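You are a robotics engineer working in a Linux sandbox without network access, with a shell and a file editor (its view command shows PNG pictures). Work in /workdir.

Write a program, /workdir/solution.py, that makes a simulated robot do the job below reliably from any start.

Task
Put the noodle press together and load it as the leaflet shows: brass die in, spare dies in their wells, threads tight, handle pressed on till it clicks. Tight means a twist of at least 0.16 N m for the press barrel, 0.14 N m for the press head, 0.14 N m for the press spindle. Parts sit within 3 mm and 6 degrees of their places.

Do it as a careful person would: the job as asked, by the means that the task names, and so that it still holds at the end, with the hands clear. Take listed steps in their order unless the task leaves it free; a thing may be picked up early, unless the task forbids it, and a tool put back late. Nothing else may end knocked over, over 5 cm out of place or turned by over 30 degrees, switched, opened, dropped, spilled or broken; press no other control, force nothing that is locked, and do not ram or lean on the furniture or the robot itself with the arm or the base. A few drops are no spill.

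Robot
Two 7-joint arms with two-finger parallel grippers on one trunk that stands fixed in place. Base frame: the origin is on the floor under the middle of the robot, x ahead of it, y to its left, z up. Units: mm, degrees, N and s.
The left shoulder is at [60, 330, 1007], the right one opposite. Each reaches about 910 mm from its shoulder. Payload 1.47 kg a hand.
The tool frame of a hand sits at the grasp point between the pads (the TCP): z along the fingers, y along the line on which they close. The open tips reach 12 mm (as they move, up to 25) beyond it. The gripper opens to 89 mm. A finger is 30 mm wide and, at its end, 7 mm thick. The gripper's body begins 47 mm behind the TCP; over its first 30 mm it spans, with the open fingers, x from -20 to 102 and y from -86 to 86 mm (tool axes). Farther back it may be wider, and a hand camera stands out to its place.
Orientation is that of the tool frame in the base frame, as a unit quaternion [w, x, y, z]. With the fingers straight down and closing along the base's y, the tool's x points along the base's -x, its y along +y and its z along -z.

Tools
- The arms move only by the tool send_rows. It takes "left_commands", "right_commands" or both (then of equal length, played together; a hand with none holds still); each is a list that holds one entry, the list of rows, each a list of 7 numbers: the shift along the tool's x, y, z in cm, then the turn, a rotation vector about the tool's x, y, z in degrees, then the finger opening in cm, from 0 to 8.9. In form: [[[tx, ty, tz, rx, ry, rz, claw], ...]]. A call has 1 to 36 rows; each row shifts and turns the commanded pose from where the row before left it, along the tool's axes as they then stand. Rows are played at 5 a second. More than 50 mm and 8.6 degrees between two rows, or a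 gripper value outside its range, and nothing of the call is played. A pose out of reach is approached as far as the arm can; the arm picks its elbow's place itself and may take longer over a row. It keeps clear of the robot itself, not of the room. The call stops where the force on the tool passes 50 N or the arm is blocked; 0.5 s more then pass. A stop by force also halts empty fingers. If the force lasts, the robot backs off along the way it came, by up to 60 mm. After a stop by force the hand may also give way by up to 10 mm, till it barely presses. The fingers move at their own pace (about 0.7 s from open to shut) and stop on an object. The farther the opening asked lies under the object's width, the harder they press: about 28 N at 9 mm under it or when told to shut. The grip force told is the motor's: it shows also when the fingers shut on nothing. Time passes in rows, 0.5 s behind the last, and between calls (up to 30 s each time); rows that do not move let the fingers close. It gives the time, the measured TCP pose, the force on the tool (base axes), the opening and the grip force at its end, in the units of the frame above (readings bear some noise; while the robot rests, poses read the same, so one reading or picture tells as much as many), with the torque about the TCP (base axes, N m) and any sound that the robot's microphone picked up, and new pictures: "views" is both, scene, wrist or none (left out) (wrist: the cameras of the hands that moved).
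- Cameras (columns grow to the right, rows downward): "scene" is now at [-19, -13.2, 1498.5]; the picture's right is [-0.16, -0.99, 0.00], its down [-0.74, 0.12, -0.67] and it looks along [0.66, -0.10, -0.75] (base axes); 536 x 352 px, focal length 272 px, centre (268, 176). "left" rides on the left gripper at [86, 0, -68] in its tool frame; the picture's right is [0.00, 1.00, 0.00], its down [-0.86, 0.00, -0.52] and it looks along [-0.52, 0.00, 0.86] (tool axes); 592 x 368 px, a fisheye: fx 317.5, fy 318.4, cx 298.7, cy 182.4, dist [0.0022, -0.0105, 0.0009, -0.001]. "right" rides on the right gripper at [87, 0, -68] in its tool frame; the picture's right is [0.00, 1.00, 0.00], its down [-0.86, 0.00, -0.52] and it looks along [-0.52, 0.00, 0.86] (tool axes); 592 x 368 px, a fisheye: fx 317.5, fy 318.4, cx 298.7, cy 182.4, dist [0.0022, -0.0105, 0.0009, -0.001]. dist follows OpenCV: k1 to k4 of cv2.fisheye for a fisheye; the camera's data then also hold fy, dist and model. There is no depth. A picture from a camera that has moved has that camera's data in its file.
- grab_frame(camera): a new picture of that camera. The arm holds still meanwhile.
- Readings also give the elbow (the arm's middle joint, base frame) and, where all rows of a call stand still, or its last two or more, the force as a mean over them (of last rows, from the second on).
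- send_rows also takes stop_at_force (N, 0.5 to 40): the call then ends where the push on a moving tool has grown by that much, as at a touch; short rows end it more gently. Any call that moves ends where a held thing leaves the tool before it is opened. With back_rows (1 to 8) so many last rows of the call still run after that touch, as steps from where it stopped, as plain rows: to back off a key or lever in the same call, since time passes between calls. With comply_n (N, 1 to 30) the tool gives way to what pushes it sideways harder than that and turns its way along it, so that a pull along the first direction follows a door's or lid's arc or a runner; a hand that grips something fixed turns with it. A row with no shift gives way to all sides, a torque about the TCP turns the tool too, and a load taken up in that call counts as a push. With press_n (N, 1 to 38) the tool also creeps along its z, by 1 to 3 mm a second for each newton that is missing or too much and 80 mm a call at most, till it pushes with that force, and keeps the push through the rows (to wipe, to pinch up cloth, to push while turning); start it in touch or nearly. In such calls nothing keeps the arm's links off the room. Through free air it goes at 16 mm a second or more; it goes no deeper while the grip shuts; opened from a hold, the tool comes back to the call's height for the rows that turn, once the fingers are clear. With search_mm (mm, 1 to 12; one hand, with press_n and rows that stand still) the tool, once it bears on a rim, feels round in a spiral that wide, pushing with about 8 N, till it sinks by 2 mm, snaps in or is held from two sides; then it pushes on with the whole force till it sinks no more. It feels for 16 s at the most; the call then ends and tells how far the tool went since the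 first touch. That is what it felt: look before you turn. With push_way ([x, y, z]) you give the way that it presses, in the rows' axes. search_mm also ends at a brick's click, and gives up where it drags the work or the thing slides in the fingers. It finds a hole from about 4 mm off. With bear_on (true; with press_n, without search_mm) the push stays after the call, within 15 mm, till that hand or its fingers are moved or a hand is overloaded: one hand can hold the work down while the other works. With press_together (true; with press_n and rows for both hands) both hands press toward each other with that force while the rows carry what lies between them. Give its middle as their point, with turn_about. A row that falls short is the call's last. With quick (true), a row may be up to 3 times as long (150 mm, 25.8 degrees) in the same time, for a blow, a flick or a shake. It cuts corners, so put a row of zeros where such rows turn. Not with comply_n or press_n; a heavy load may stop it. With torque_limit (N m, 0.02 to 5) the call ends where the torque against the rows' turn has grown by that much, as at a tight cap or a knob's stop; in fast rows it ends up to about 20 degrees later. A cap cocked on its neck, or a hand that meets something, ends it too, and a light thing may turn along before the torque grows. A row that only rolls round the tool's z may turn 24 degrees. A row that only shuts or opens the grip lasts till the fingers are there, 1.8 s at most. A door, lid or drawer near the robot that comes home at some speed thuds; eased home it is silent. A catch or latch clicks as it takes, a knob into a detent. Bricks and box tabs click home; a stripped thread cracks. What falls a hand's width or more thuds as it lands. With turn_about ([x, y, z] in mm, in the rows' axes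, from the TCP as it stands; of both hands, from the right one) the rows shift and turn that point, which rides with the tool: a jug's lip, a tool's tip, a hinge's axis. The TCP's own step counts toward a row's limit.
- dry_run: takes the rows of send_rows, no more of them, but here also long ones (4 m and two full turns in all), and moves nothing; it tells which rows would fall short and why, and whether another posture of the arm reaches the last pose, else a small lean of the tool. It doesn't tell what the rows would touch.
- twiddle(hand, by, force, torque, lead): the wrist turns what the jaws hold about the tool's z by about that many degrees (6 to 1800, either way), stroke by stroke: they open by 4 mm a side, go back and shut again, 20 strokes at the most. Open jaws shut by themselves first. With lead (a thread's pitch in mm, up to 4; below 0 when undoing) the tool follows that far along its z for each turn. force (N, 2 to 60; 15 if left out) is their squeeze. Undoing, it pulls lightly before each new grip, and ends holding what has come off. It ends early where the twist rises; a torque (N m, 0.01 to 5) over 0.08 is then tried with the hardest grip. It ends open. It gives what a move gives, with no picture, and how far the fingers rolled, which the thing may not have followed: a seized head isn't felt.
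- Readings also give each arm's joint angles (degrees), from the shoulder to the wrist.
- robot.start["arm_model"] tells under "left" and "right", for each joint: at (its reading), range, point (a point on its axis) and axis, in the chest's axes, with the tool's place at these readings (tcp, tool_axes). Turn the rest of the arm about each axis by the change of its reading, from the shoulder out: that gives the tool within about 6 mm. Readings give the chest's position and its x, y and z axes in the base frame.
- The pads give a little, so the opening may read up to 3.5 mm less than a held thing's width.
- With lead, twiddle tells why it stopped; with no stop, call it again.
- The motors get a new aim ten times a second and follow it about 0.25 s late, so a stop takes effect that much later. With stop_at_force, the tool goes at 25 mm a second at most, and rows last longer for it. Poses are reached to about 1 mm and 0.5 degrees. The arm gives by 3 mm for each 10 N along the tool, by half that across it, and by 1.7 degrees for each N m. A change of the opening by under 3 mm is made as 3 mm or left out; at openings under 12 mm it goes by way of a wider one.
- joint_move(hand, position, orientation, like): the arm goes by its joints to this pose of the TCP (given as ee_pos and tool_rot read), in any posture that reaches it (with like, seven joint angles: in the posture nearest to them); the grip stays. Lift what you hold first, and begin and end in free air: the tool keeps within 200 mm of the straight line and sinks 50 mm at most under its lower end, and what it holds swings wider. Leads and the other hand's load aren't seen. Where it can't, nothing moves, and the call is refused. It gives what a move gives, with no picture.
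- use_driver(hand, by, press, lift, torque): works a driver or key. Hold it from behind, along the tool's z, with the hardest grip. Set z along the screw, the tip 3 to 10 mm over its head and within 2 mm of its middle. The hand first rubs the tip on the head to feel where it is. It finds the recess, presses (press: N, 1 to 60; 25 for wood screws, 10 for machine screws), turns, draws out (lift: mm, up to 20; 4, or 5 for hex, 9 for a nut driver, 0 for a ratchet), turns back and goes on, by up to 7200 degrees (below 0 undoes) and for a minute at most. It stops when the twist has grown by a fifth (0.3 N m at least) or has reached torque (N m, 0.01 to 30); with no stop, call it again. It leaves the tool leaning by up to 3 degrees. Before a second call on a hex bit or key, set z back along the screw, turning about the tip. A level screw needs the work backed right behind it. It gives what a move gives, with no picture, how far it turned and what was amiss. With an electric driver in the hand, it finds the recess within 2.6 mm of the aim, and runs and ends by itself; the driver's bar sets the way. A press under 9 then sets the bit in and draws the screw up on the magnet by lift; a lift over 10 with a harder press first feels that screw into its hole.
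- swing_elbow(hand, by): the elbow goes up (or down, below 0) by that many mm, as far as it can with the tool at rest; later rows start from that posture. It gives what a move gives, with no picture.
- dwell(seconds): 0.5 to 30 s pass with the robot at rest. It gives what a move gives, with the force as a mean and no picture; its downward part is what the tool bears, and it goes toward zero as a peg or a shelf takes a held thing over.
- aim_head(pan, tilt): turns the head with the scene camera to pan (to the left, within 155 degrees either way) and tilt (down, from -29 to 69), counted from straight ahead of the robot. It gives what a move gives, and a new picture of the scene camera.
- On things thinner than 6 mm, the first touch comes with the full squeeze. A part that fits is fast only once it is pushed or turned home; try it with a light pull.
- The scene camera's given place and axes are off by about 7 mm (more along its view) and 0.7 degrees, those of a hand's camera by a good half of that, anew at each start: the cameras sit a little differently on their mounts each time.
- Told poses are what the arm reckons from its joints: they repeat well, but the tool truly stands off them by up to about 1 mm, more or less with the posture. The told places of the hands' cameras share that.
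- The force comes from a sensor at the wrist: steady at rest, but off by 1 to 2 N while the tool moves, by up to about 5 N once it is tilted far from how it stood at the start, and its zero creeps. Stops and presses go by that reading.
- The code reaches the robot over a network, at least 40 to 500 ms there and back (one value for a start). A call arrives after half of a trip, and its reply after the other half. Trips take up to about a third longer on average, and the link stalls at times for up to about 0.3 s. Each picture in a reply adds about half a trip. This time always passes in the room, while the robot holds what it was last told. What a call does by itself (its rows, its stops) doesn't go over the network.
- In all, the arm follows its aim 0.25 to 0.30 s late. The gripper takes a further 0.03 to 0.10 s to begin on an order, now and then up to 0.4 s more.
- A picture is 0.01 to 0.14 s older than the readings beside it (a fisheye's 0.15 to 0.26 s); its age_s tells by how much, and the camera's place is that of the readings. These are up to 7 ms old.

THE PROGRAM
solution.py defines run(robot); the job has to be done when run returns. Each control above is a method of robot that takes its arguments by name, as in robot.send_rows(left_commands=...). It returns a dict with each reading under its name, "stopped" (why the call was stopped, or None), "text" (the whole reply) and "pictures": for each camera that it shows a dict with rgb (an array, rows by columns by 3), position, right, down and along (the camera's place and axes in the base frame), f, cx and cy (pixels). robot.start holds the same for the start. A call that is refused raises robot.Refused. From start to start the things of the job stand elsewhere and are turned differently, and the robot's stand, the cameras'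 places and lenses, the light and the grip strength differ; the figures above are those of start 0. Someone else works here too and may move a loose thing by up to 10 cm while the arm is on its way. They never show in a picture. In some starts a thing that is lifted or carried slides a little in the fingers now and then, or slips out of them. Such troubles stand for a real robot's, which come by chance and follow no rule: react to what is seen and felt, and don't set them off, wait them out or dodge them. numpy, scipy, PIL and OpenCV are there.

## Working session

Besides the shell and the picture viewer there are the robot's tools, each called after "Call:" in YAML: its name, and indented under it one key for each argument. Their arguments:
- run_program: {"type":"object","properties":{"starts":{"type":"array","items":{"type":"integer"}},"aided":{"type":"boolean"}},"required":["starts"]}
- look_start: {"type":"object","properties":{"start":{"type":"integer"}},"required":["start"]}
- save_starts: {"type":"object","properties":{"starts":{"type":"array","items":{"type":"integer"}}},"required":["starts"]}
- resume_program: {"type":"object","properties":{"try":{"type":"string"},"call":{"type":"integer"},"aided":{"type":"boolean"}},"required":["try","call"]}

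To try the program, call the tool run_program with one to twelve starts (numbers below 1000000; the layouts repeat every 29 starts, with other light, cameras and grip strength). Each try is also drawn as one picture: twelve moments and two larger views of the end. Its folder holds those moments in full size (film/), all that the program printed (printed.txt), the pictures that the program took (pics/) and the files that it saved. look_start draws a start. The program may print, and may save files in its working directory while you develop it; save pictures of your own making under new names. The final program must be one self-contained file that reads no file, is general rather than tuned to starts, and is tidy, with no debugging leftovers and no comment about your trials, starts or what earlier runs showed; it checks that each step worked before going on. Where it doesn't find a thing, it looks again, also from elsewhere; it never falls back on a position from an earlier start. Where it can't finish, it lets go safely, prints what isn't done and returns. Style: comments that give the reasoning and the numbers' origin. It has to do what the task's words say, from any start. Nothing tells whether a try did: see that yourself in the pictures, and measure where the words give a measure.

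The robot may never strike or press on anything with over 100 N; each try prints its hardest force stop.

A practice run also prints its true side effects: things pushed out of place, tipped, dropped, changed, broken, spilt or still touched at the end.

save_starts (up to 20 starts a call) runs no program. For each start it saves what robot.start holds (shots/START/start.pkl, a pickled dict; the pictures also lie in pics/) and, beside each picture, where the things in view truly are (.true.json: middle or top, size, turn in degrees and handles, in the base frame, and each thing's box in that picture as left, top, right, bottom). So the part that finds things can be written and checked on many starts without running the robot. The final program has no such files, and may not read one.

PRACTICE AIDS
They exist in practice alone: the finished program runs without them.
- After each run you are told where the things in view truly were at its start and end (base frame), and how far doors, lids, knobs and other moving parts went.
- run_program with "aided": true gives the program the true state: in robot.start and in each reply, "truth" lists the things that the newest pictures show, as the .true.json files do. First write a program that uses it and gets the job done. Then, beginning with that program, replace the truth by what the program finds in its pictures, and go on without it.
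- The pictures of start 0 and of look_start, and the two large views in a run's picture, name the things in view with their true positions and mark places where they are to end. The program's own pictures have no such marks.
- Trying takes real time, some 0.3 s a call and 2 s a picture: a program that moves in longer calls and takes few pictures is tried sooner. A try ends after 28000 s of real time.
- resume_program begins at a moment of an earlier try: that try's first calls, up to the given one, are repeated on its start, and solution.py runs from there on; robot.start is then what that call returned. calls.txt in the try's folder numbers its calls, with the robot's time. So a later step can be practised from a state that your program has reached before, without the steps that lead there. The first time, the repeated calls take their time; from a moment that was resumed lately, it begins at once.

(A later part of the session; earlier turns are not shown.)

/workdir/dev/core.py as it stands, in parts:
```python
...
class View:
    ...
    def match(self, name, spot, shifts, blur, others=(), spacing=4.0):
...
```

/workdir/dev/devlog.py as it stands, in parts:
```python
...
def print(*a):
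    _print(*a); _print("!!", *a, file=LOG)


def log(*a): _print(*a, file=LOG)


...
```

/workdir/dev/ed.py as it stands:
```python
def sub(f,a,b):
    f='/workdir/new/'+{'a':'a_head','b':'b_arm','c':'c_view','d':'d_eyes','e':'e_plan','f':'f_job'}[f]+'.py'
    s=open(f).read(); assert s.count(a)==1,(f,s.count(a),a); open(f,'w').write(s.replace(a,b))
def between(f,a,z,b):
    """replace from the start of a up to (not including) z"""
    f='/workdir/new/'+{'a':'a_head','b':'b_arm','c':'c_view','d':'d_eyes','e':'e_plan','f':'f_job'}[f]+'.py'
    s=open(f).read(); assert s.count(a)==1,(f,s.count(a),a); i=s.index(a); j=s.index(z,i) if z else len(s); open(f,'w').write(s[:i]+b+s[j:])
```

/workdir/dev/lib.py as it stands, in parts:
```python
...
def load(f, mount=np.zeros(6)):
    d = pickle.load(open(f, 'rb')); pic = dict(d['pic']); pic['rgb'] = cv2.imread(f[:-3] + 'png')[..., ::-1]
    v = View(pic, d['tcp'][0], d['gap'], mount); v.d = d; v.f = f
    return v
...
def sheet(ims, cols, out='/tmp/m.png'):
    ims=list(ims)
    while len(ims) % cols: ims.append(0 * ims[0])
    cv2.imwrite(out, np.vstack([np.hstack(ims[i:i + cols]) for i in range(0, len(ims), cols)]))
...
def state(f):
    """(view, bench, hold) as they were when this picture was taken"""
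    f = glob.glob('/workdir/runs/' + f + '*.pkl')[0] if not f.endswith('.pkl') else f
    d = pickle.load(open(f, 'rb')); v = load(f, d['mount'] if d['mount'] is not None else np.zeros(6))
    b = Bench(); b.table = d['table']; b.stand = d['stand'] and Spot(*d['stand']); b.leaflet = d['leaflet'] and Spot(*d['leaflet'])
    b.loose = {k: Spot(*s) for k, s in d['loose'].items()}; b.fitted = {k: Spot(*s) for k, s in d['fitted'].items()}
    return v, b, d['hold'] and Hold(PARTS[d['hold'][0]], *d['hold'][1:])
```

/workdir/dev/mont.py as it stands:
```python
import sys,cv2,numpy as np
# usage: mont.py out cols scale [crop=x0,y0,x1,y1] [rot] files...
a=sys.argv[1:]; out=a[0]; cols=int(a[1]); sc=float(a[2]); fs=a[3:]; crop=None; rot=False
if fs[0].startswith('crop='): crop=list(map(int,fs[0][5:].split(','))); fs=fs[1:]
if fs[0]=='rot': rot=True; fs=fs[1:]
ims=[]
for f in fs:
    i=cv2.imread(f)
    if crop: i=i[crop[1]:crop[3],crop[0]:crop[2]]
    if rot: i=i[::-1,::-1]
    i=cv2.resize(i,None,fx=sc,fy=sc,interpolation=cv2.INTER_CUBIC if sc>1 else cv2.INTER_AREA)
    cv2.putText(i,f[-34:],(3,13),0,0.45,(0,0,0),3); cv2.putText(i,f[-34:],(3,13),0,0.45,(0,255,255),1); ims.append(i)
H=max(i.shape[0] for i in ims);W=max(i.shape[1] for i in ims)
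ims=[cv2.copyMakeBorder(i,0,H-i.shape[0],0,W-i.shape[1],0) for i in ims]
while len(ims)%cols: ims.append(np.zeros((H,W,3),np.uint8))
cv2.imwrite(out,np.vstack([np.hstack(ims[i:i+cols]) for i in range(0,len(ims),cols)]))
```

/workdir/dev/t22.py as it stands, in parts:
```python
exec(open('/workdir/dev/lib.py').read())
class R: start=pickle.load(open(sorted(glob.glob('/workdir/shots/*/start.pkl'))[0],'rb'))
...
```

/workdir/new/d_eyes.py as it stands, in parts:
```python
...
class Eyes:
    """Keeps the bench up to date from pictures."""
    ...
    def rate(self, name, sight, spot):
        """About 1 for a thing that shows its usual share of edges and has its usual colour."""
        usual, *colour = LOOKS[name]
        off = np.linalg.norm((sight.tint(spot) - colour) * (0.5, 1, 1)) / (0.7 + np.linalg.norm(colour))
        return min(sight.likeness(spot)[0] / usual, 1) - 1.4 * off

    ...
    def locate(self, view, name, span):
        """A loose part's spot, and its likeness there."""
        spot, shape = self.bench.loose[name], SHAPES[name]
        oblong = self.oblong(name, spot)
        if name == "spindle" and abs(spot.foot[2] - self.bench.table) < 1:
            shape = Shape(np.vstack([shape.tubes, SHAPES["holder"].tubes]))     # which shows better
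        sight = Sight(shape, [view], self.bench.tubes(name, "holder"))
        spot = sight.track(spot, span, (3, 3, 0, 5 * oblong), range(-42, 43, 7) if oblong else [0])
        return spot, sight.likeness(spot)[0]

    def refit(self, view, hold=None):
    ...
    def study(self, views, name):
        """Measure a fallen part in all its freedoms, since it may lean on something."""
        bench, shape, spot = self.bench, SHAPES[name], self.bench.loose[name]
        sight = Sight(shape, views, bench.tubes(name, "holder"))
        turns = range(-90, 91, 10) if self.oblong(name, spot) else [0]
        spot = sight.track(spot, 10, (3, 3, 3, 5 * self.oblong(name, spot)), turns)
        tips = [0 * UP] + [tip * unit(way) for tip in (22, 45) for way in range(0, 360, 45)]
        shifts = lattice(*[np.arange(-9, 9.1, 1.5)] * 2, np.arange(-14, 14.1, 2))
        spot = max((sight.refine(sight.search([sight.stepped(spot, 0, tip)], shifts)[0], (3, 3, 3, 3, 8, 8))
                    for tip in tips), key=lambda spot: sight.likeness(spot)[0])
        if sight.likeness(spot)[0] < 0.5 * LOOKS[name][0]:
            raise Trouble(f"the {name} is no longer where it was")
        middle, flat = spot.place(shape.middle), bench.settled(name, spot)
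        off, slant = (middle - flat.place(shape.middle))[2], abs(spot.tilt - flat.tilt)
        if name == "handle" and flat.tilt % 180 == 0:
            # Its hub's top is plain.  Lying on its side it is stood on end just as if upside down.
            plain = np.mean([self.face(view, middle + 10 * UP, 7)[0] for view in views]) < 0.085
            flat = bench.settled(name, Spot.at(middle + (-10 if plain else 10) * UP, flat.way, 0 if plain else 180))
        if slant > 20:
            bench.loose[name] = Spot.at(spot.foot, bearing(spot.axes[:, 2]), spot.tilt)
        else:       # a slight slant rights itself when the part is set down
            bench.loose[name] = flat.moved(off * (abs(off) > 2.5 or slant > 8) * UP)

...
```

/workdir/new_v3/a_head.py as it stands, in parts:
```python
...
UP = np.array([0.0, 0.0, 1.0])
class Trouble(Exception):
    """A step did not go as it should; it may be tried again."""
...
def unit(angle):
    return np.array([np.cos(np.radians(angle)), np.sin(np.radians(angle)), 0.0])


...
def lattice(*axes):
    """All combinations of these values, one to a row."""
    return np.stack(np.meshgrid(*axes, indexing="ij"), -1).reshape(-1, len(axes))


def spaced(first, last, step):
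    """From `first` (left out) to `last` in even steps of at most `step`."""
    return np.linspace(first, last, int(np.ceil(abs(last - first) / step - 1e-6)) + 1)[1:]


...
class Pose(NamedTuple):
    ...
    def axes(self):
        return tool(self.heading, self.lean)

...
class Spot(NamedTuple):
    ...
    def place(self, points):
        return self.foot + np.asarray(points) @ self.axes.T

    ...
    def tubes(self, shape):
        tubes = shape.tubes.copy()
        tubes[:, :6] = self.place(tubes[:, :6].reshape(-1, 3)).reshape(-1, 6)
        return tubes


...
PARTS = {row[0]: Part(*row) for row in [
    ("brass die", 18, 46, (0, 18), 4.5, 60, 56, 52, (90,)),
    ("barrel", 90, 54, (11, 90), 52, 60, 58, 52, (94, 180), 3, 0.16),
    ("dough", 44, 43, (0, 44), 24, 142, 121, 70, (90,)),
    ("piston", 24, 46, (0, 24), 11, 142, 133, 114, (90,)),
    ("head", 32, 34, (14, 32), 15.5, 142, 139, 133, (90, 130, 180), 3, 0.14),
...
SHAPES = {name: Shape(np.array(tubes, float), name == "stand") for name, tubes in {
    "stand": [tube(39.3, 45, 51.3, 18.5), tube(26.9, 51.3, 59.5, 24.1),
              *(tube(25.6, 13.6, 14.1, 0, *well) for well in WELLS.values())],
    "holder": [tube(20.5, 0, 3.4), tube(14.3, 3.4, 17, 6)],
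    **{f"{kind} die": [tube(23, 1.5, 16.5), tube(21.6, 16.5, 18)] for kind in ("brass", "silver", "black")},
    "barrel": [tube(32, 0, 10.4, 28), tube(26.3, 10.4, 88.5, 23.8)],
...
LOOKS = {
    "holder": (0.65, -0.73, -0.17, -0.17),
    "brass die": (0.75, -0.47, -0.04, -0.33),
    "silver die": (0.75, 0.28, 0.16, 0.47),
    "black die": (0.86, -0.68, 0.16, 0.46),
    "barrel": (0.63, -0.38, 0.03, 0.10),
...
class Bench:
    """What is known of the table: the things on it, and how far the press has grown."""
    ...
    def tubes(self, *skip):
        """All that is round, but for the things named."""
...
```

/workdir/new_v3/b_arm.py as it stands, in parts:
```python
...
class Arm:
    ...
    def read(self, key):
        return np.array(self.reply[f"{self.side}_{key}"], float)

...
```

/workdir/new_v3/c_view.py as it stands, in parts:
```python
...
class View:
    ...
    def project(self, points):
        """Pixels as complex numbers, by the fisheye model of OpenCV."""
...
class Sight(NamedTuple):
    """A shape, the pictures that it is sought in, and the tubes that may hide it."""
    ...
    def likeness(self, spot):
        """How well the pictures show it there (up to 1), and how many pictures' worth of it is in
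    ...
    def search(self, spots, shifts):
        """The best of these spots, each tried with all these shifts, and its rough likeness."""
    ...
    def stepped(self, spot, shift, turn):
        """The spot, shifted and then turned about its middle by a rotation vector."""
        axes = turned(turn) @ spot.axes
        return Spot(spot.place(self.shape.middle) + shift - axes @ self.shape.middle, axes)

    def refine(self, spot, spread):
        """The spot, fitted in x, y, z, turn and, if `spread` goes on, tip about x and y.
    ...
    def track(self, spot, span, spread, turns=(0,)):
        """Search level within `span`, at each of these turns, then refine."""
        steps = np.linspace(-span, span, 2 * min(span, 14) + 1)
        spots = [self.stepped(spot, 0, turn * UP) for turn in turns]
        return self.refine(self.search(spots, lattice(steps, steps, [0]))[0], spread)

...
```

```bash
cd /workdir; grep -A8 "v072_r_regard_barrel study" runs/054_start40/log.txt | cut -c1-170; grep -A14 "INJECT brass" runs/054_start38/log.txt | cut -c1-150; grep -A3 "seated" runs/054_start38/log.txt | head -4; for f in runs/03[0-5]*/log.txt; do grep -B2 -m3 "not in the" $f | grep -v "^--" | cut -c1-130; done; cd runs; python3 /workdir/dev/mont.py /tmp/m.png 3 0.8 054_start40/v07[234]*.png 054_start37/v09[123]*.png 054_start38/v03[0-2]*.png
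```

```text
* v072_r_regard_barrel study n3 lk0.59 [765.6  26.4 767.7] err[-0.2  0.3 -0.5] tilt 94/94 way 10/-78.0
* plan barrel left lean122 tilt94 take0 foot[-33.3   0.0 -14.4] put[603.6 367.1 770.6] h-117 l28 sw0 real492
* v073_l_pick_barrel locate lk0.23 err[-25.0 -37.7  -0.5] tilt 94/94 way 11/-78.0
!! Trouble: the barrel is no longer where it was.
 free_hand t472 l n0 h10 l28 d[ 0.0 -0.3 -0.1] F[-0.3  0.1  0.3] Tz0.02 g82.5/0  
 free_hand t474 l n5 h10 l28 d[-0.3  0.4 -0.2] F[-0.1 -0.3  0.1] Tz0.02 g82.5/0  
* v081_r_survey_ survey stand [684.1 -52.3 734.5] err[ 0.1  0.7 -0.5] leaflet [937.0  45.0 734.5]
     head [758.5 172.8 734.5] t0 err[ 0.5  1.8 -0.5]
     silver die [ 589.9 -303.4  734.5] t0 err[-0.1  1.6 -0.5]
## INJECT brass die at 9/10 foot [725.2 -51.0 811.0] rel [-0.6 -0.3 76.5] 
!! Trouble: the brass die is not in the left hand.
 free_hand t110 l n0 h-30 l16 d[0.0 0.0 0.2] F[-0.1 -0.1  0.1] Tz0.01 g12.0/0  
 free_hand t112 l n5 h-30 l16 d[-0.4 -1.0 -0.7] F[-0.2 -0.2 -0.2] Tz0.02 g12.0/0  
   TRUTH MOVED brass die [565.0, 47.0, 744.0] [724.0, -50.0, 800.0] 24
* v031_r_survey_ survey stand [725.1 -50.3 734.5] err[-0.9 -0.3 -0.5] leaflet [901.0 -24.0 734.5]
     silver die [ 628.4 -264.8  734.5] t0 err[-1.6  0.2 -0.5]
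     piston [ 654.7 -428.4  734.5] t0 err[-1.3  0.6 -0.5]
     barrel [733.3 231.6 734.5] t0 err[ 0.3 -0.4 -0.5]
     head [758.0 124.8 734.5] t0 err[-0.0 -1.2 -0.5]
     handle [ 751.6 -271.3  734.5] t0 err[-2.4 -0.3 -0.5] tilt 0/0 way -249/-69.0
     black die [623.5 237.8 734.5] t0 err[ 0.5 -1.2 -0.5]
     dough [ 532.8 -157.8  734.5] t0 err[-1.2 -0.8 -0.5]
     holder [ 762.8 -364.9  734.5] t0 
     spindle [ 762.8 -365.0  734.5] t0 err[-2.2  0.0 -0.5]
* v032_r_regard_brass_die seated True lk0.64 true [724.0, -50.0, 800.0] 24 stand [726.0, -50.0, 765.0]
* plan barrel left lean22 tilt0 take350 foot[-28.4   0.0  73.1] put[723.6 -50.1 871.0] h10 l22 sw80 real191
* v033_l_pick_barrel locate lk0.77 err[ 0.2  1.0 -0.5]
* v034_l_pick_barrel locate lk0.61 err[-0.5 -0.7 -0.5]
 pick<fetch t348 r n5 h90 l19 d[-0.0  0.4 -0.2] F[ 0.0 -0.6  0.4] Tz0.00 g59.5/0  
 pick<fetch t350 r n0 h90 l19 d[0.1 0.0 0.2] F[ 0.3 -0.6  0.3] Tz0.00 g53.8/28  
!! Trouble: the dough is not in the right hand.
 pick<fetch t402 r n1 h90 l19 d[ 0.4 -0.0 -0.3] F[-0.1 -0.1  0.2] Tz-0.01 g60.2/0  
 pick<fetch t404 r n0 h90 l19 d[-0.6  0.1  0.1] F[-3.0 -1.2  1.0] Tz0.04 g53.1/28  
!! Trouble: the dough is not in the right hand.
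 pick<fetch t455 r n1 h80 l13 d[-0.7  0.4 -0.5] F[ 0.2 -0.3  0.2] Tz0.03 g60.2/0  
 pick<fetch t457 r n0 h80 l13 d[-0.6  0.0 -0.1] F[-0.9 -1.0  0.4] Tz0.02 g54.1/28  
!! Trouble: the dough is not in the right hand.
 pick<fetch t314 l n1 h-60 l31 d[-0.3 -0.5 -0.7] F[ 0.0  0.2 -0.1] Tz0.00 g59.1/0  
 pick<fetch t315 l n0 h-60 l31 d[ 0.1 -0.2 -0.4] F[0.7 0.5 0.1] Tz0.02 g53.9/28  
!! Trouble: the dough is not in the left hand.
* v069_l_pick_black_die locate lk0.55 err[ 0.1 -2.7 -0.3]
 pick<fetch t894 l n3 h110 l-19 d[ 0.4 -0.2 -0.1] F[-0.3  0.7 -0.0] Tz-0.01 g45.8/28 foot21.9  
!! Trouble: the black die is not in the left hand.
* v033_r_pick_dough locate lk0.38 err[-0.9  2.0 -0.4]
 pick<fetch t257 r n3 h10 l10 d[ 0.1 -0.3 -0.8] F[-0.4 -0.2 -0.8] Tz-0.01 g38.8/2 foot21.2  
!! Trouble: the dough is not in the right hand.
 pick<fetch t301 r n1 h10 l10 d[ 0.5 -0.3  0.2] F[-0.3 -0.1  0.0] Tz0.00 g60.0/0  
 pick<fetch t302 r n0 h10 l10 d[0.0 0.0 0.0] F[-0.2 -0.2  0.5] Tz0.00 g40.4/0  the held thing left the tool; the commanded pose  
!! Trouble: the dough is not in the right hand.
 pick<fetch t334 r n5 h30 l10 d[0.0 0.0 0.2] F[0.5 0.8 0.1] Tz-0.01 g59.7/0  
 pick<fetch t336 r n0 h30 l10 d[-0.1  0.7  0.7] F[0.1 1.5 0.3] Tz0.00 g54.1/28  
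!! Trouble: the dough is not in the right hand.
 pick<fetch t395 r n1 h40 l10 d[ 0.2 -0.1 -0.6] F[0.4 0.9 0.2] Tz0.00 g59.7/0  
 pick<fetch t397 r n0 h40 l10 d[ 0.2 -0.0 -0.4] F[0.6 0.7 0.1] Tz-0.02 g53.1/28  
!! Trouble: the dough is not in the right hand.
 pick<fetch t512 r n0 h10 l10 d[0.0 0.1 0.2] F[-0.4 -0.2  0.4] Tz0.00 g21.5/28  
* v048_r_pick_spindle locate lk0.51 err[ 0.2 -0.2 -0.0]
!! Trouble: the spindle is not in the right hand.
* v046_r_fetch_dough slide lk0.27 by[0.0 0.0 0.0] err[ 0.1 -0.5 -0.9]
* v046_r_fetch_dough refit lk0.64 err[ 0.4 -0.9 -0.5]
!! Trouble: the dough is not in the right hand.
 pick<fetch t861 r n0 h88 l37 d[0.0 0.0 0.3] F[ 0.1 -0.0 -0.4] Tz0.01 g25.9/27  
* v073_r_pick_handle locate lk0.56 err[-0.5  0.2 -0.5] tilt 0/0 way 88/-92.0
!! Trouble: the handle is not in the right hand.
* v084_r_pick_handle locate lk0.54 err[-0.1 -0.3 -0.5] tilt 0/0 way -263/-83.0
 pick<fetch t913 r n3 h96 l37 d[0.1 0.1 0.1] F[ 0.3  0.1 -1.2] Tz0.03 g25.9/27 foot22.1  
!! Trouble: the handle is not in the right hand.
* v038_r_pick_piston locate lk0.58 err[0.2 0.8 0.1]
 pick<fetch t335 r n3 h0 l10 d[ 0.5 -0.2  0.3] F[ 0.0  0.1 -0.6] Tz0.00 g45.6/28 foot22.3  
!! Trouble: the piston is not in the right hand.
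* v038_r_pick_piston locate lk0.65 err[ 1.1 -0.4  0.3]
 pick<fetch t300 r n3 h-0 l11 d[-0.5  0.2  0.3] F[ 0.1 -0.1 -0.6] Tz0.00 g45.2/28 foot22.3  
!! Trouble: the piston is not in the right hand.
 pick<fetch t318 r n5 h20 l16 d[0.1 0.1 0.1] F[-0.5 -0.7  0.1] Tz0.02 g59.1/0  
 pick<fetch t320 r n0 h20 l16 d[-0.3  0.0 -0.2] F[-0.4 -0.8  1.4] Tz0.04 g38.9/0  
!! Trouble: the dough is not in the right hand.
* v064_r_pick_silver_die locate lk0.49 err[-0.1 -0.4 -0.2]
 pick<fetch t932 r n2 h-110 l-19 d[-0.2 -0.1  0.6] F[-0.0  0.1 -1.2] Tz0.00 g45.6/28 foot11.6  
!! Trouble: the silver die is not in the right hand.
```

View /tmp/m.png

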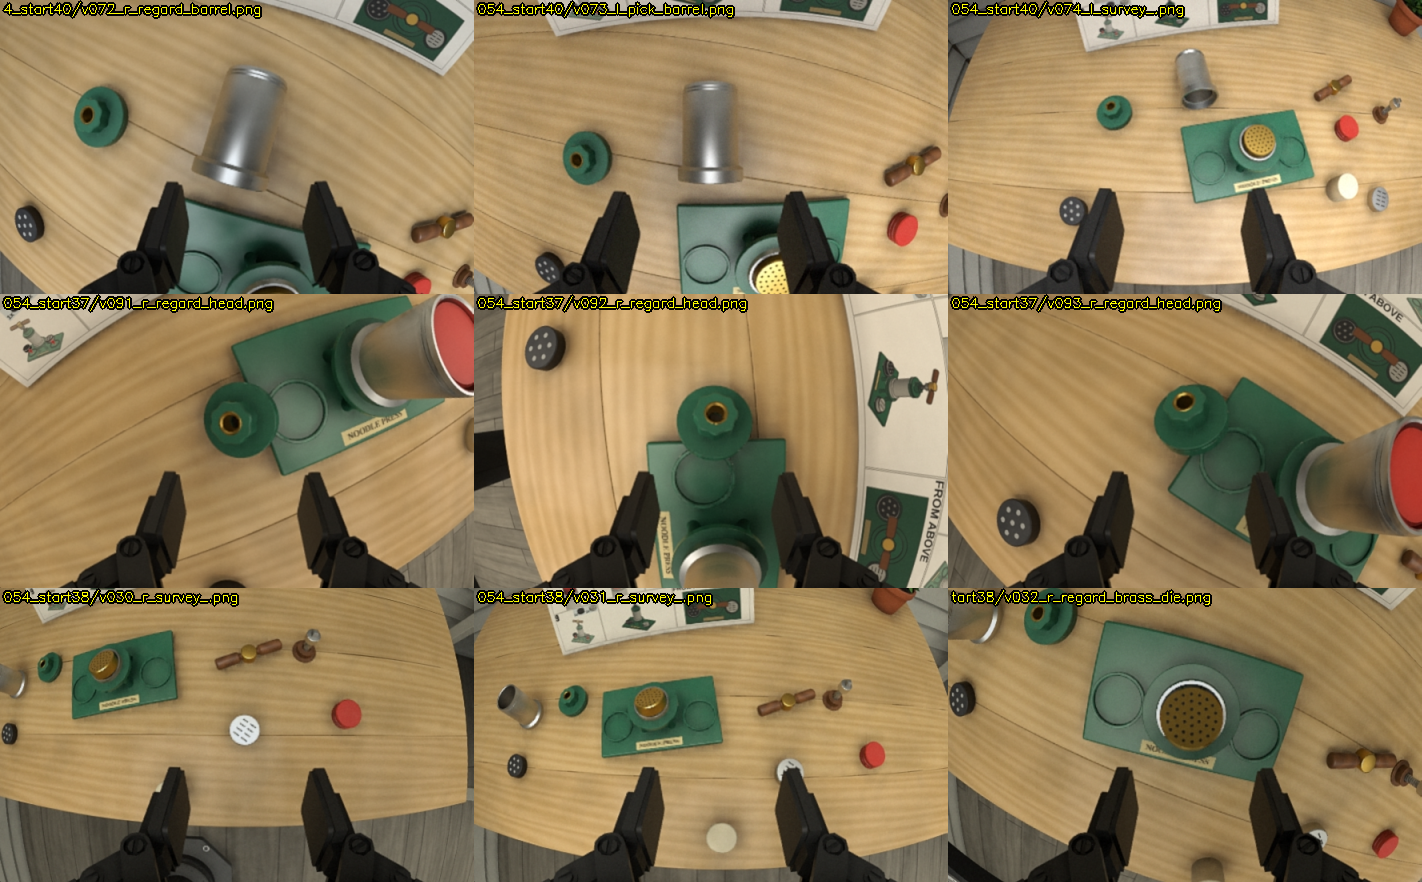

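```bash
cd /workdir; cat > dev/t23.py <<'E'
exec(open('/workdir/dev/lib.py').read())
ims=[]
for name in ('piston','black die','silver die','brass die','dough'):
    got={0:[],180:[],90:[]}
    for f in sorted(glob.glob(f'/workdir/runs/0[345]*/v*_regard_{name.replace(" ","_")}.pkl'))[::-1]:
        d=pickle.load(open(f,'rb')); t=d['truth'].get(name)
        if not t or t['centre'][2]>762 or abs(t['centre'][2]-757)<1 and 'die' in name and t['tilt']<10: continue
        k=min(got,key=lambda k:abs(k-t['tilt']))
        if abs(k-t['tilt'])<5 and len(got[k])<2 and all(f[:26]!=g[0][:26] for g in got[k]): got[k].append((f,t))
    for k in got:
        for i in range(2):
            if i<len(got[k]):
                f,t=got[k][i]; v=state(f)[0]; u=v.project(np.array(t['centre']))
                im=cv2.getRectSubPix(np.ascontiguousarray(v.picture['rgb'][...,::-1]),(110,110),(u.real,u.imag)); im=cv2.resize(im,(220,220),interpolation=cv2.INTER_CUBIC)
                cv2.putText(im,f'{name} {t["tilt"]}',(3,14),0,.5,(0,0,0),2)
            else: im=np.zeros((220,220,3),np.uint8)
            ims.append(im)
sheet(ims,6)
E
python3 dev/t23.py
```

```text
(no output)
```

View /tmp/m.png

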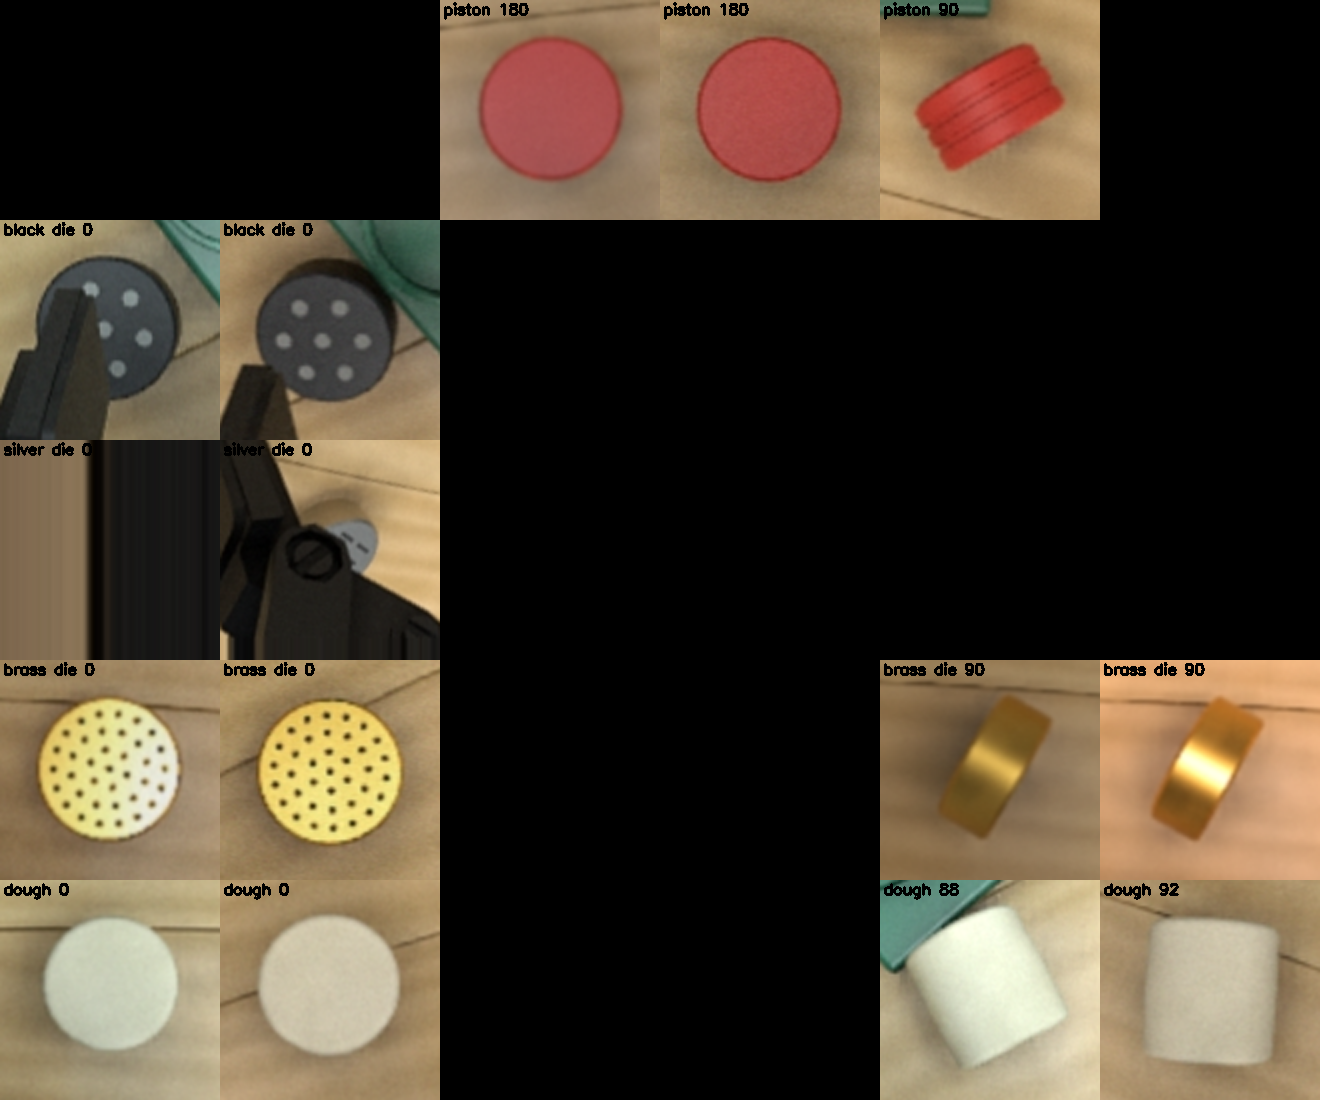

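```bash
cd /workdir/runs; grep -H "die study" 033*/log.txt 034*/log.txt | cut -c1-170 | head -30
```

```text
034_start12/log.txt:* v038_r_regard_brass_die study n3 lk0.82 [564.8  18.9 735.0] err[-0.2  0.9 -0.0]
034_start12/log.txt:* v044_l_regard_brass_die study n3 lk0.52 [603.0 367.2 758.5] err[-0.1  0.2  0.5] tilt 90/90 way -117/-27.0
034_start12/log.txt:* v050_l_regard_brass_die study n3 lk0.82 [601.7 360.2 735.0] err[  2.7   1.2 -14.0] tilt 0/90 way 5/-27.0
034_start12/log.txt:* v068_l_regard_black_die study n3 lk0.87 [580.6 204.3 735.0] err[ 0.6  0.3 -0.0]
034_start12/log.txt:* v074_l_regard_black_die study n3 lk0.66 [604.5 218.0 758.5] err[18.4  7.4 14.5] tilt 90/0 way -133/-64.0
034_start12/log.txt:* v080_l_regard_black_die study n3 lk0.87 [597.3 210.1 735.0] err[17.3  6.1 -0.0]
034_start12/log.txt:* v083_r_regard_silver_die study n3 lk0.85 [ 540.0 -243.3  735.0] err[ 0.0  0.7 -0.0]
034_start12/log.txt:* v089_r_regard_silver_die study n3 lk0.44 [ 634.0 -262.3  758.5] err[ 90.3 -26.5  14.5] tilt 90/0 way -114/-122.0
034_start12/log.txt:* v095_r_regard_silver_die study n3 lk0.85 [ 660.0 -268.5  735.0] err[120.0 -24.5  -0.0]
034_start16/log.txt:* v044_r_regard_brass_die study n3 lk0.87 [553.8  48.0 735.3] err[-0.2 -0.0  0.3]
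034_start16/log.txt:* v050_l_regard_brass_die study n3 lk0.48 [598.8 369.6 758.8] err[ 0.8 -1.5  0.8] tilt 90/90 way -117/-27.0
034_start16/log.txt:* v056_l_regard_brass_die study n3 lk0.85 [598.7 360.0 735.3] err[  3.7  -3.0 -13.7] tilt 0/90 way 43/-27.0
034_start16/log.txt:* v074_l_regard_black_die study n3 lk0.85 [606.0 170.5 735.3] err[-0.0 -0.5  0.3]
034_start16/log.txt:* v080_l_regard_black_die study n3 lk0.63 [598.7 518.6 758.8] err[ -9.1 338.8  14.8] tilt 90/0 way -102/-56.0
034_start16/log.txt:* v086_l_regard_black_die study n3 lk0.84 [597.8 508.2 735.3] err[ -8.2 337.2   0.3]
034_start16/log.txt:* v089_r_regard_silver_die study n3 lk0.86 [ 662.5 -250.3  735.3] err[-0.5 -0.3  0.3]
034_start16/log.txt:* v095_r_regard_silver_die study n3 lk0.43 [ 636.7 -294.3  758.8] err[-30.3 -52.4  14.8] tilt 90/0 way -117/-102.0
034_start16/log.txt:* v101_r_regard_silver_die study n3 lk0.86 [ 691.9 -266.8  735.3] err[ 28.9 -16.8   0.3]
```

```bash
cd /workdir/runs/034_start12; python3 /workdir/dev/mont.py /tmp/m.png 3 1.4 crop=170,60,430,280 v038*.png v068*.png v083*.png v050*.png v080*.png v095*.png
```

```text
(no output)
```

View /tmp/m.png

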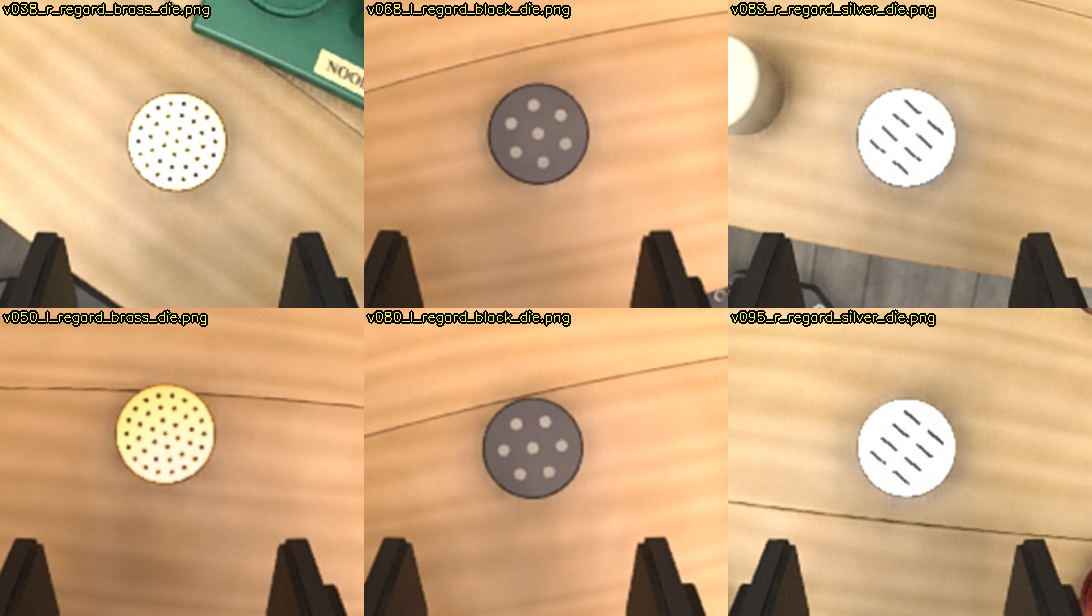

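```bash
cd /workdir; cat dev/t19.py; python3 - <<'E'
exec(open('dev/ed.py').read())
sub('d','''        spot = sight.track(spot, span, (3, 3, 0, 5 * oblong), range(-42, 43, 7) if oblong else [0])
        return spot, sight.likeness(spot)[0]
''','''        # The wide search keeps a part that has been moved a little from passing for one that has not.
        spots = [sight.track(spot, reach, (3, 3, 0, 5 * oblong), range(-42, 43, 7) if oblong else [0])
                 for reach in {min(span, 6), span}]
        return max(((spot, sight.likeness(spot)[0]) for spot in spots), key=lambda row: row[1])
''')
between('d','        tips = [0 * UP] +','        if sight.likeness(spot)[0] < 0.5 * LOOKS[name][0]:\n            raise Trouble(f"the {name} is no longer','''        tips = [tip * unit(way) for tip in range(0, 181, 20)
                for way in spaced(0, 360, 22 / (np.sin(np.radians(tip)) + 0.06))]
        shifts = lattice(*[np.arange(-10.5, 11, 1.5)] * 2, np.arange(-20, 20.1, 2))
        rough = [sight.search([sight.stepped(spot, 0, tip)], shifts) for tip in tips]
        rough = [spot] + [start for start, _ in sorted(rough, key=lambda row: -row[1])[:14]]
        spot = max((sight.refine(start, (3, 3, 3, 3, 8, 8)) for start in rough),
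                   key=lambda spot: sight.likeness(spot)[0])
        if spot.tilt > 90 and not PARTS[name].pitch:    # it has the same outline either way up
            spot = sight.stepped(spot, 0, 180 * spot.axes[:, 0])
''')
E
```

```text
# study on saved examine views
exec(open('/workdir/dev/lib.py').read())
import re
for run in sys.argv[1:]:
  for logf in sorted(glob.glob(f'/workdir/runs/{run}*/log.txt')):
    d = os.path.dirname(logf)
    for l in open(logf):
        m = re.match(r'\* v(\d+)_\w_regard_(\w+) study n(\d)', l)
        if not m: continue
        k, name, n = int(m[1]), m[2].replace('_', ' '), int(m[3])
        S = [state(glob.glob(f'{d}/v{i:03d}*.pkl')[0]) for i in range(k - n + 1, k + 1)]
        b = S[0][1]; t = S[-1][0].d['known'][name]; t0 = time.time()
        try:
            Eyes(b).study([s[0] for s in S], name); s = b.loose[name]
            print(d[-11:], k, name, n, 'err', s.place(PARTS[name].height / 2 * UP) - t['centre'], f'tilt {s.tilt:.0f}/{t["tilt"]} way {s.way:.0f} {time.time() - t0:.0f}s')
        except Trouble as e: print(d[-11:], k, name, e)
```

```bash
cd /workdir; cat > dev/t19.py <<'E'
# study on saved examine views
exec(open('/workdir/dev/lib.py').read())
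import re
_s=Bench.settled; RAW=[]
def settled(self,name,spot): RAW.append(spot); return _s(self,name,spot)
Bench.settled=settled
for run in sys.argv[1:]:
  for logf in sorted(glob.glob(f'/workdir/runs/{run}*/log.txt')):
    d = os.path.dirname(logf); last=None
    for l in open(logf):
        m = re.match(r'\* v(\d+)_\w_regard_(\w+) study n(\d)', l)
        if not m: continue
        k, name, n = int(m[1]), m[2].replace('_', ' '), int(m[3])
        S = [state(glob.glob(f'{d}/v{i:03d}*.pkl')[0]) for i in range(k - n + 1, k + 1)]
        b = S[0][1]; t = S[-1][0].d['known'][name]; t0 = time.time()
        if t['centre']==last: continue
        last=t['centre']; RAW.clear()
        try:
            e=Eyes(b); V=[s[0] for s in S]; e.study(V, name); s = b.loose[name]; r=RAW[0]
            err=s.place(PARTS[name].height / 2 * UP) - t['centre']
            tt=t['tilt'] if PARTS[name].pitch else min(t['tilt'],180-t['tilt'])
            sight=Sight(SHAPES[name],V,b.tubes(name,'holder'))
            flag='<<<' if np.abs(err).max()>2.6 or abs(s.tilt-tt)>6 else ''
            print(d[-11:], k, name, n, 'err', err.round(0), f'tilt {s.tilt:.0f} raw {r.tilt:.0f}/{t["tilt"]} rate {e.rate(name,sight,r):.2f} lk {sight.likeness(r)[0]:.2f} {time.time() - t0:.0f}s',flag,flush=True)
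        except Trouble as e: print(d[-11:], k, name, e)
E
export OMP_NUM_THREADS=1 OPENBLAS_NUM_THREADS=1; (timeout 570 python3 dev/t19.py 054 > /tmp/a.txt 2>&1 &  timeout 570 python3 dev/t19.py 036 035 > /tmp/b.txt 2>&1; wait); cat /tmp/a.txt /tmp/b.txt
```

```text
054_start36 34 brass die 3 err [-1. -0.  0.] tilt 0 raw 1/0 rate 0.78 lk 0.83 3s 
054_start36 47 brass die 3 err [-1.  0.  0.] tilt 0 raw 1/0 rate 0.77 lk 0.80 4s 
054_start36 67 barrel 3 err [-1.  0.  0.] tilt 0 raw 0/0 rate 0.45 lk 0.79 8s 
054_start36 85 dough 3 err [ 0.  0. -1.] tilt 90 raw 88/92 rate 0.91 lk 0.63 3s 
054_start36 90 dough 3 err [-1. -1.  0.] tilt 0 raw 0/0 rate 0.96 lk 0.76 3s 
054_start36 108 piston 3 err [2. 1. 0.] tilt 90 raw 88/90 rate 0.76 lk 0.73 3s 
054_start36 114 piston 3 err [0. 0. 0.] tilt 0 raw 1/180 rate 0.91 lk 0.90 3s 
054_start36 143 handle 3 err [1. 1. 0.] tilt 0 raw 1/0 rate 0.89 lk 0.66 6s 
054_start37 40 barrel 3 err [ -1.  -1. -19.] tilt 0 raw 0/180 rate 0.67 lk 0.81 8s <<<
054_start37 46 barrel 3 err [-1. -1.  0.] tilt 94 raw 93/94 rate 0.22 lk 0.48 7s 
054_start37 52 barrel 3 err [-0. -0. -1.] tilt 0 raw 0/0 rate 0.51 lk 0.75 8s 
054_start37 70 dough 3 err [-1. -0. -1.] tilt 0 raw 0/0 rate 0.97 lk 0.71 3s 
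054_start37 93 head 3 err [ -1.  -4. -22.] tilt 180 raw 176/19 rate 0.91 lk 0.79 5s <<<
054_start37 185 black die 3 err [ 0.  0. -0.] tilt 0 raw 9/0 rate 0.92 lk 0.82 4s 
054_start38 105 black die 3 err [ 0. -1. -1.] tilt 0 raw 1/0 rate 0.91 lk 0.84 4s 
054_start38 111 black die 3 err [ 0. -1. -1.] tilt 0 raw 1/0 rate 0.90 lk 0.84 4s 
054_start38 117 black die 3 err [ 0. -1. -1.] tilt 0 raw 7/0 rate 0.88 lk 0.82 4s 
054_start38 123 black die 3 err [ 1. -1. -1.] tilt 0 raw 6/0 rate 0.88 lk 0.82 4s 
054_start38 129 black die 3 err [ 1. -0. -1.] tilt 0 raw 8/0 rate 0.86 lk 0.80 4s 
054_start38 143 black die 3 err [ 0. -1. -1.] tilt 0 raw 7/0 rate 0.88 lk 0.81 4s 
054_start38 158 black die 3 err [ 0. -1. -1.] tilt 0 raw 2/0 rate 0.92 lk 0.84 4s 
054_start38 179 silver die 3 err [-1. -0. -1.] tilt 21 raw 21/24 rate 0.75 lk 0.73 4s 
054_start38 185 silver die 3 err [-2. -0. -1.] tilt 0 raw 1/0 rate 0.98 lk 0.86 4s 
054_start39 40 barrel 3 err [0. 0. 2.] tilt 0 raw 0/0 rate 0.43 lk 0.75 9s 
054_start39 46 barrel 3 err [-0.  1. -0.] tilt 0 raw 0/0 rate 0.36 lk 0.78 8s 
054_start39 64 dough 3 err [-3. -1. -1.] tilt 90 raw 86/92 rate 0.90 lk 0.61 3s <<<
054_start39 69 dough 3 err [-0.  0. -0.] tilt 0 raw 1/0 rate 0.98 lk 0.76 3s 
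054_start39 87 piston 3 err [-0. -0. -0.] tilt 0 raw 1/180 rate 0.86 lk 0.91 2s 
054_start39 111 spindle 3 err [-86.  35. -25.] tilt 141 raw 141/90 rate 0.73 lk 0.50 3s <<<
054_start39 128 spindle 3 err [-2. -0. -0.] tilt 84 raw 81/84 rate 0.71 lk 0.38 3s 
054_start39 166 handle 3 err [-1.  0.  0.] tilt 0 raw 19/90 rate 0.60 lk 0.39 5s <<<
054_start39 172 handle 3 err [-0. -0. -2.] tilt 90 raw 90/90 rate 0.80 lk 0.56 4s 
054_start39 178 handle 3 err [-1.  1. -0.] tilt 0 raw 2/0 rate 0.86 lk 0.67 4s 
054_start39 197 black die 3 err [-1. -0. -0.] tilt 21 raw 21/20 rate 0.82 lk 0.77 3s 
054_start39 203 black die 3 err [-1.  0. -0.] tilt 0 raw 6/0 rate 0.93 lk 0.82 4s 
054_start40 34 brass die 3 err [-2.  0. -2.] tilt 0 raw 13/0 rate 0.62 lk 0.85 3s 
054_start40 40 brass die 3 err [-1.  0. -0.] tilt 0 raw 3/0 rate 0.70 lk 0.85 4s 
054_start40 58 barrel 3 err [-0.  1. -0.] tilt 0 raw 0/0 rate 0.65 lk 0.83 9s 
054_start40 72 barrel 3 err [-0.  0. -0.] tilt 94 raw 94/94 rate 0.49 lk 0.59 9s 
054_start40 156 black die 3 err [-1.  2. -1.] tilt 0 raw 11/0 rate 0.83 lk 0.78 3s 
054_start41 43 dough 3 err [-0.  0. -1.] tilt 90 raw 88/88 rate 0.83 lk 0.55 3s 
054_start41 48 dough 3 err [ 1. -0. -0.] tilt 0 raw 0/0 rate 0.99 lk 0.71 3s 
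054_start41 66 piston 3 err [ 1. -1.  7.] tilt 0 raw 9/155 rate 0.93 lk 0.90 3s <<<
054_start41 80 piston 3 err [-0.  0. -0.] tilt 0 raw 2/180 rate 0.78 lk 0.89 3s 
054_start41 99 head 3 err [ -1.   2. -17.] tilt 180 raw 169/5 rate 0.51 lk 0.66 5s <<<
054_start41 105 head 3 err [  1.  -0. -17.] tilt 180 raw 177/0 rate 0.85 lk 0.87 5s <<<
054_start41 124 spindle 3 err [-202.  495.  -19.] tilt 84 raw 97/98 rate 0.27 lk 0.25 4s <<<
054_start41 142 spindle 3 err [-0. -1. -1.] tilt 84 raw 81/84 rate 0.77 lk 0.38 4s 
054_start41 148 spindle 3 err [-0.  0. -1.] tilt 84 raw 82/84 rate 0.78 lk 0.36 3s 
054_start41 167 handle 3 err [ 1.  1. -1.] tilt 90 raw 88/90 rate 0.75 lk 0.47 5s 
054_start41 173 handle 3 err [ 1.  1. -2.] tilt 90 raw 90/90 rate 0.78 lk 0.59 5s 
054_start41 179 handle 3 err [ 0.  1. -0.] tilt 0 raw 1/0 rate 0.84 lk 0.66 5s 
054_start41 198 black die 3 err [-0. -0. -0.] tilt 0 raw 7/0 rate 0.87 lk 0.80 4s 
036_start30 38 barrel 2 err [-0. -1. -0.] tilt 94 raw 93/94 rate 0.58 lk 0.61 5s 
036_start30 107 black die 3 err [-0.  0. -0.] tilt 0 raw 5/0 rate 0.94 lk 0.85 4s 
036_start31 39 barrel 3 err [-0. -2. -0.] tilt 94 raw 93/94 rate 0.26 lk 0.49 8s 
036_start31 45 barrel 3 err [ 1. -1. -0.] tilt 0 raw 0/0 rate 0.54 lk 0.77 9s 
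036_start31 60 barrel 3 err [ 1. -1. -0.] tilt 0 raw 0/0 rate 0.47 lk 0.77 8s 
036_start31 86 head 1 err [  3.  -1. -17.] tilt 180 raw 167/0 rate 0.37 lk 0.82 2s <<<
036_start31 98 head 1 err [ -0.  -4. -19.] tilt 180 raw 172/18 rate 0.91 lk 0.80 1s <<<
036_start31 112 head 3 err [ -0.   0. -19.] tilt 180 raw 177/0 rate 0.87 lk 0.88 4s <<<
036_start31 131 spindle 3 err [ 0. -1. -0.] tilt 84 raw 85/84 rate 0.61 lk 0.42 3s 
036_start32 34 brass die 3 err [41.  6. -0.] tilt 0 raw 2/0 rate 0.59 lk 0.84 3s <<<
036_start32 53 barrel 3 err [ 0. -1. -0.] tilt 0 raw 0/0 rate 0.80 lk 0.83 9s 
036_start32 71 dough 3 err [-2. -2. -1.] tilt 90 raw 85/88 rate 0.83 lk 0.55 3s 
036_start32 76 dough 3 err [-1. -0. -0.] tilt 90 raw 90/88 rate 0.75 lk 0.52 3s 
036_start32 81 dough 3 err [ 0. -1. -0.] tilt 0 raw 1/0 rate 0.95 lk 0.66 3s 
036_start33 40 barrel 3 err [0. 0. 0.] tilt 0 raw 0/0 rate 0.39 lk 0.81 9s 
036_start33 65 barrel 3 err [ 0. -0.  0.] tilt 0 raw 0/0 rate 0.35 lk 0.81 8s 
036_start33 83 dough 3 err [-1.  0.  1.] tilt 90 raw 89/88 rate 0.93 lk 0.64 3s 
036_start33 88 dough 3 err [-1.  1.  0.] tilt 0 raw 0/0 rate 0.95 lk 0.73 3s 
036_start33 125 black die 2 err [-1.  1. -0.] tilt 0 raw 8/0 rate 0.91 lk 0.81 2s 
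036_start33 146 silver die 3 err [-2.  0.  0.] tilt 0 raw 2/0 rate 0.98 lk 0.81 4s 
036_start34 34 brass die 3 err [ 0. -0. -0.] tilt 0 raw 1/0 rate 0.77 lk 0.84 4s 
036_start34 53 barrel 3 err [ 0.  0. -0.] tilt 0 raw 0/0 rate 0.57 lk 0.88 9s 
036_start34 71 dough 3 err [ 0. -0. -0.] tilt 0 raw 1/0 rate 0.95 lk 0.67 3s 
036_start34 100 spindle 3 err [-0.  0. -0.] tilt 0 raw 1/0 rate 0.63 lk 0.59 3s 
036_start34 123 black die 2 err [-0.  0. -2.] tilt 0 raw 12/26 rate 0.73 lk 0.71 2s <<<
036_start34 203 black die 3 err [ 1.  0. -0.] tilt 0 raw 3/0 rate 0.93 lk 0.82 4s 
036_start35 43 dough 3 err [-1. -0. -0.] tilt 90 raw 90/92 rate 0.78 lk 0.57 3s 
036_start35 75 piston 3 err [ 0. -0. -1.] tilt 0 raw 6/51 rate 0.63 lk 0.87 3s <<<
036_start35 157 black die 3 err [-1. -0.  0.] tilt 0 raw 1/0 rate 0.89 lk 0.86 4s 
036_start35 178 silver die 3 err [-1. -0.  0.] tilt 0 raw 1/0 rate 0.88 lk 0.84 4s 
035_start26 57 dough 3 err [0. 1. 0.] tilt 0 raw 1/0 rate 0.92 lk 0.66 3s 
/035_start8 75 silver die 3 err [-0. -1. -0.] tilt 0 raw 1/0 rate 0.95 lk 0.85 4s 
```

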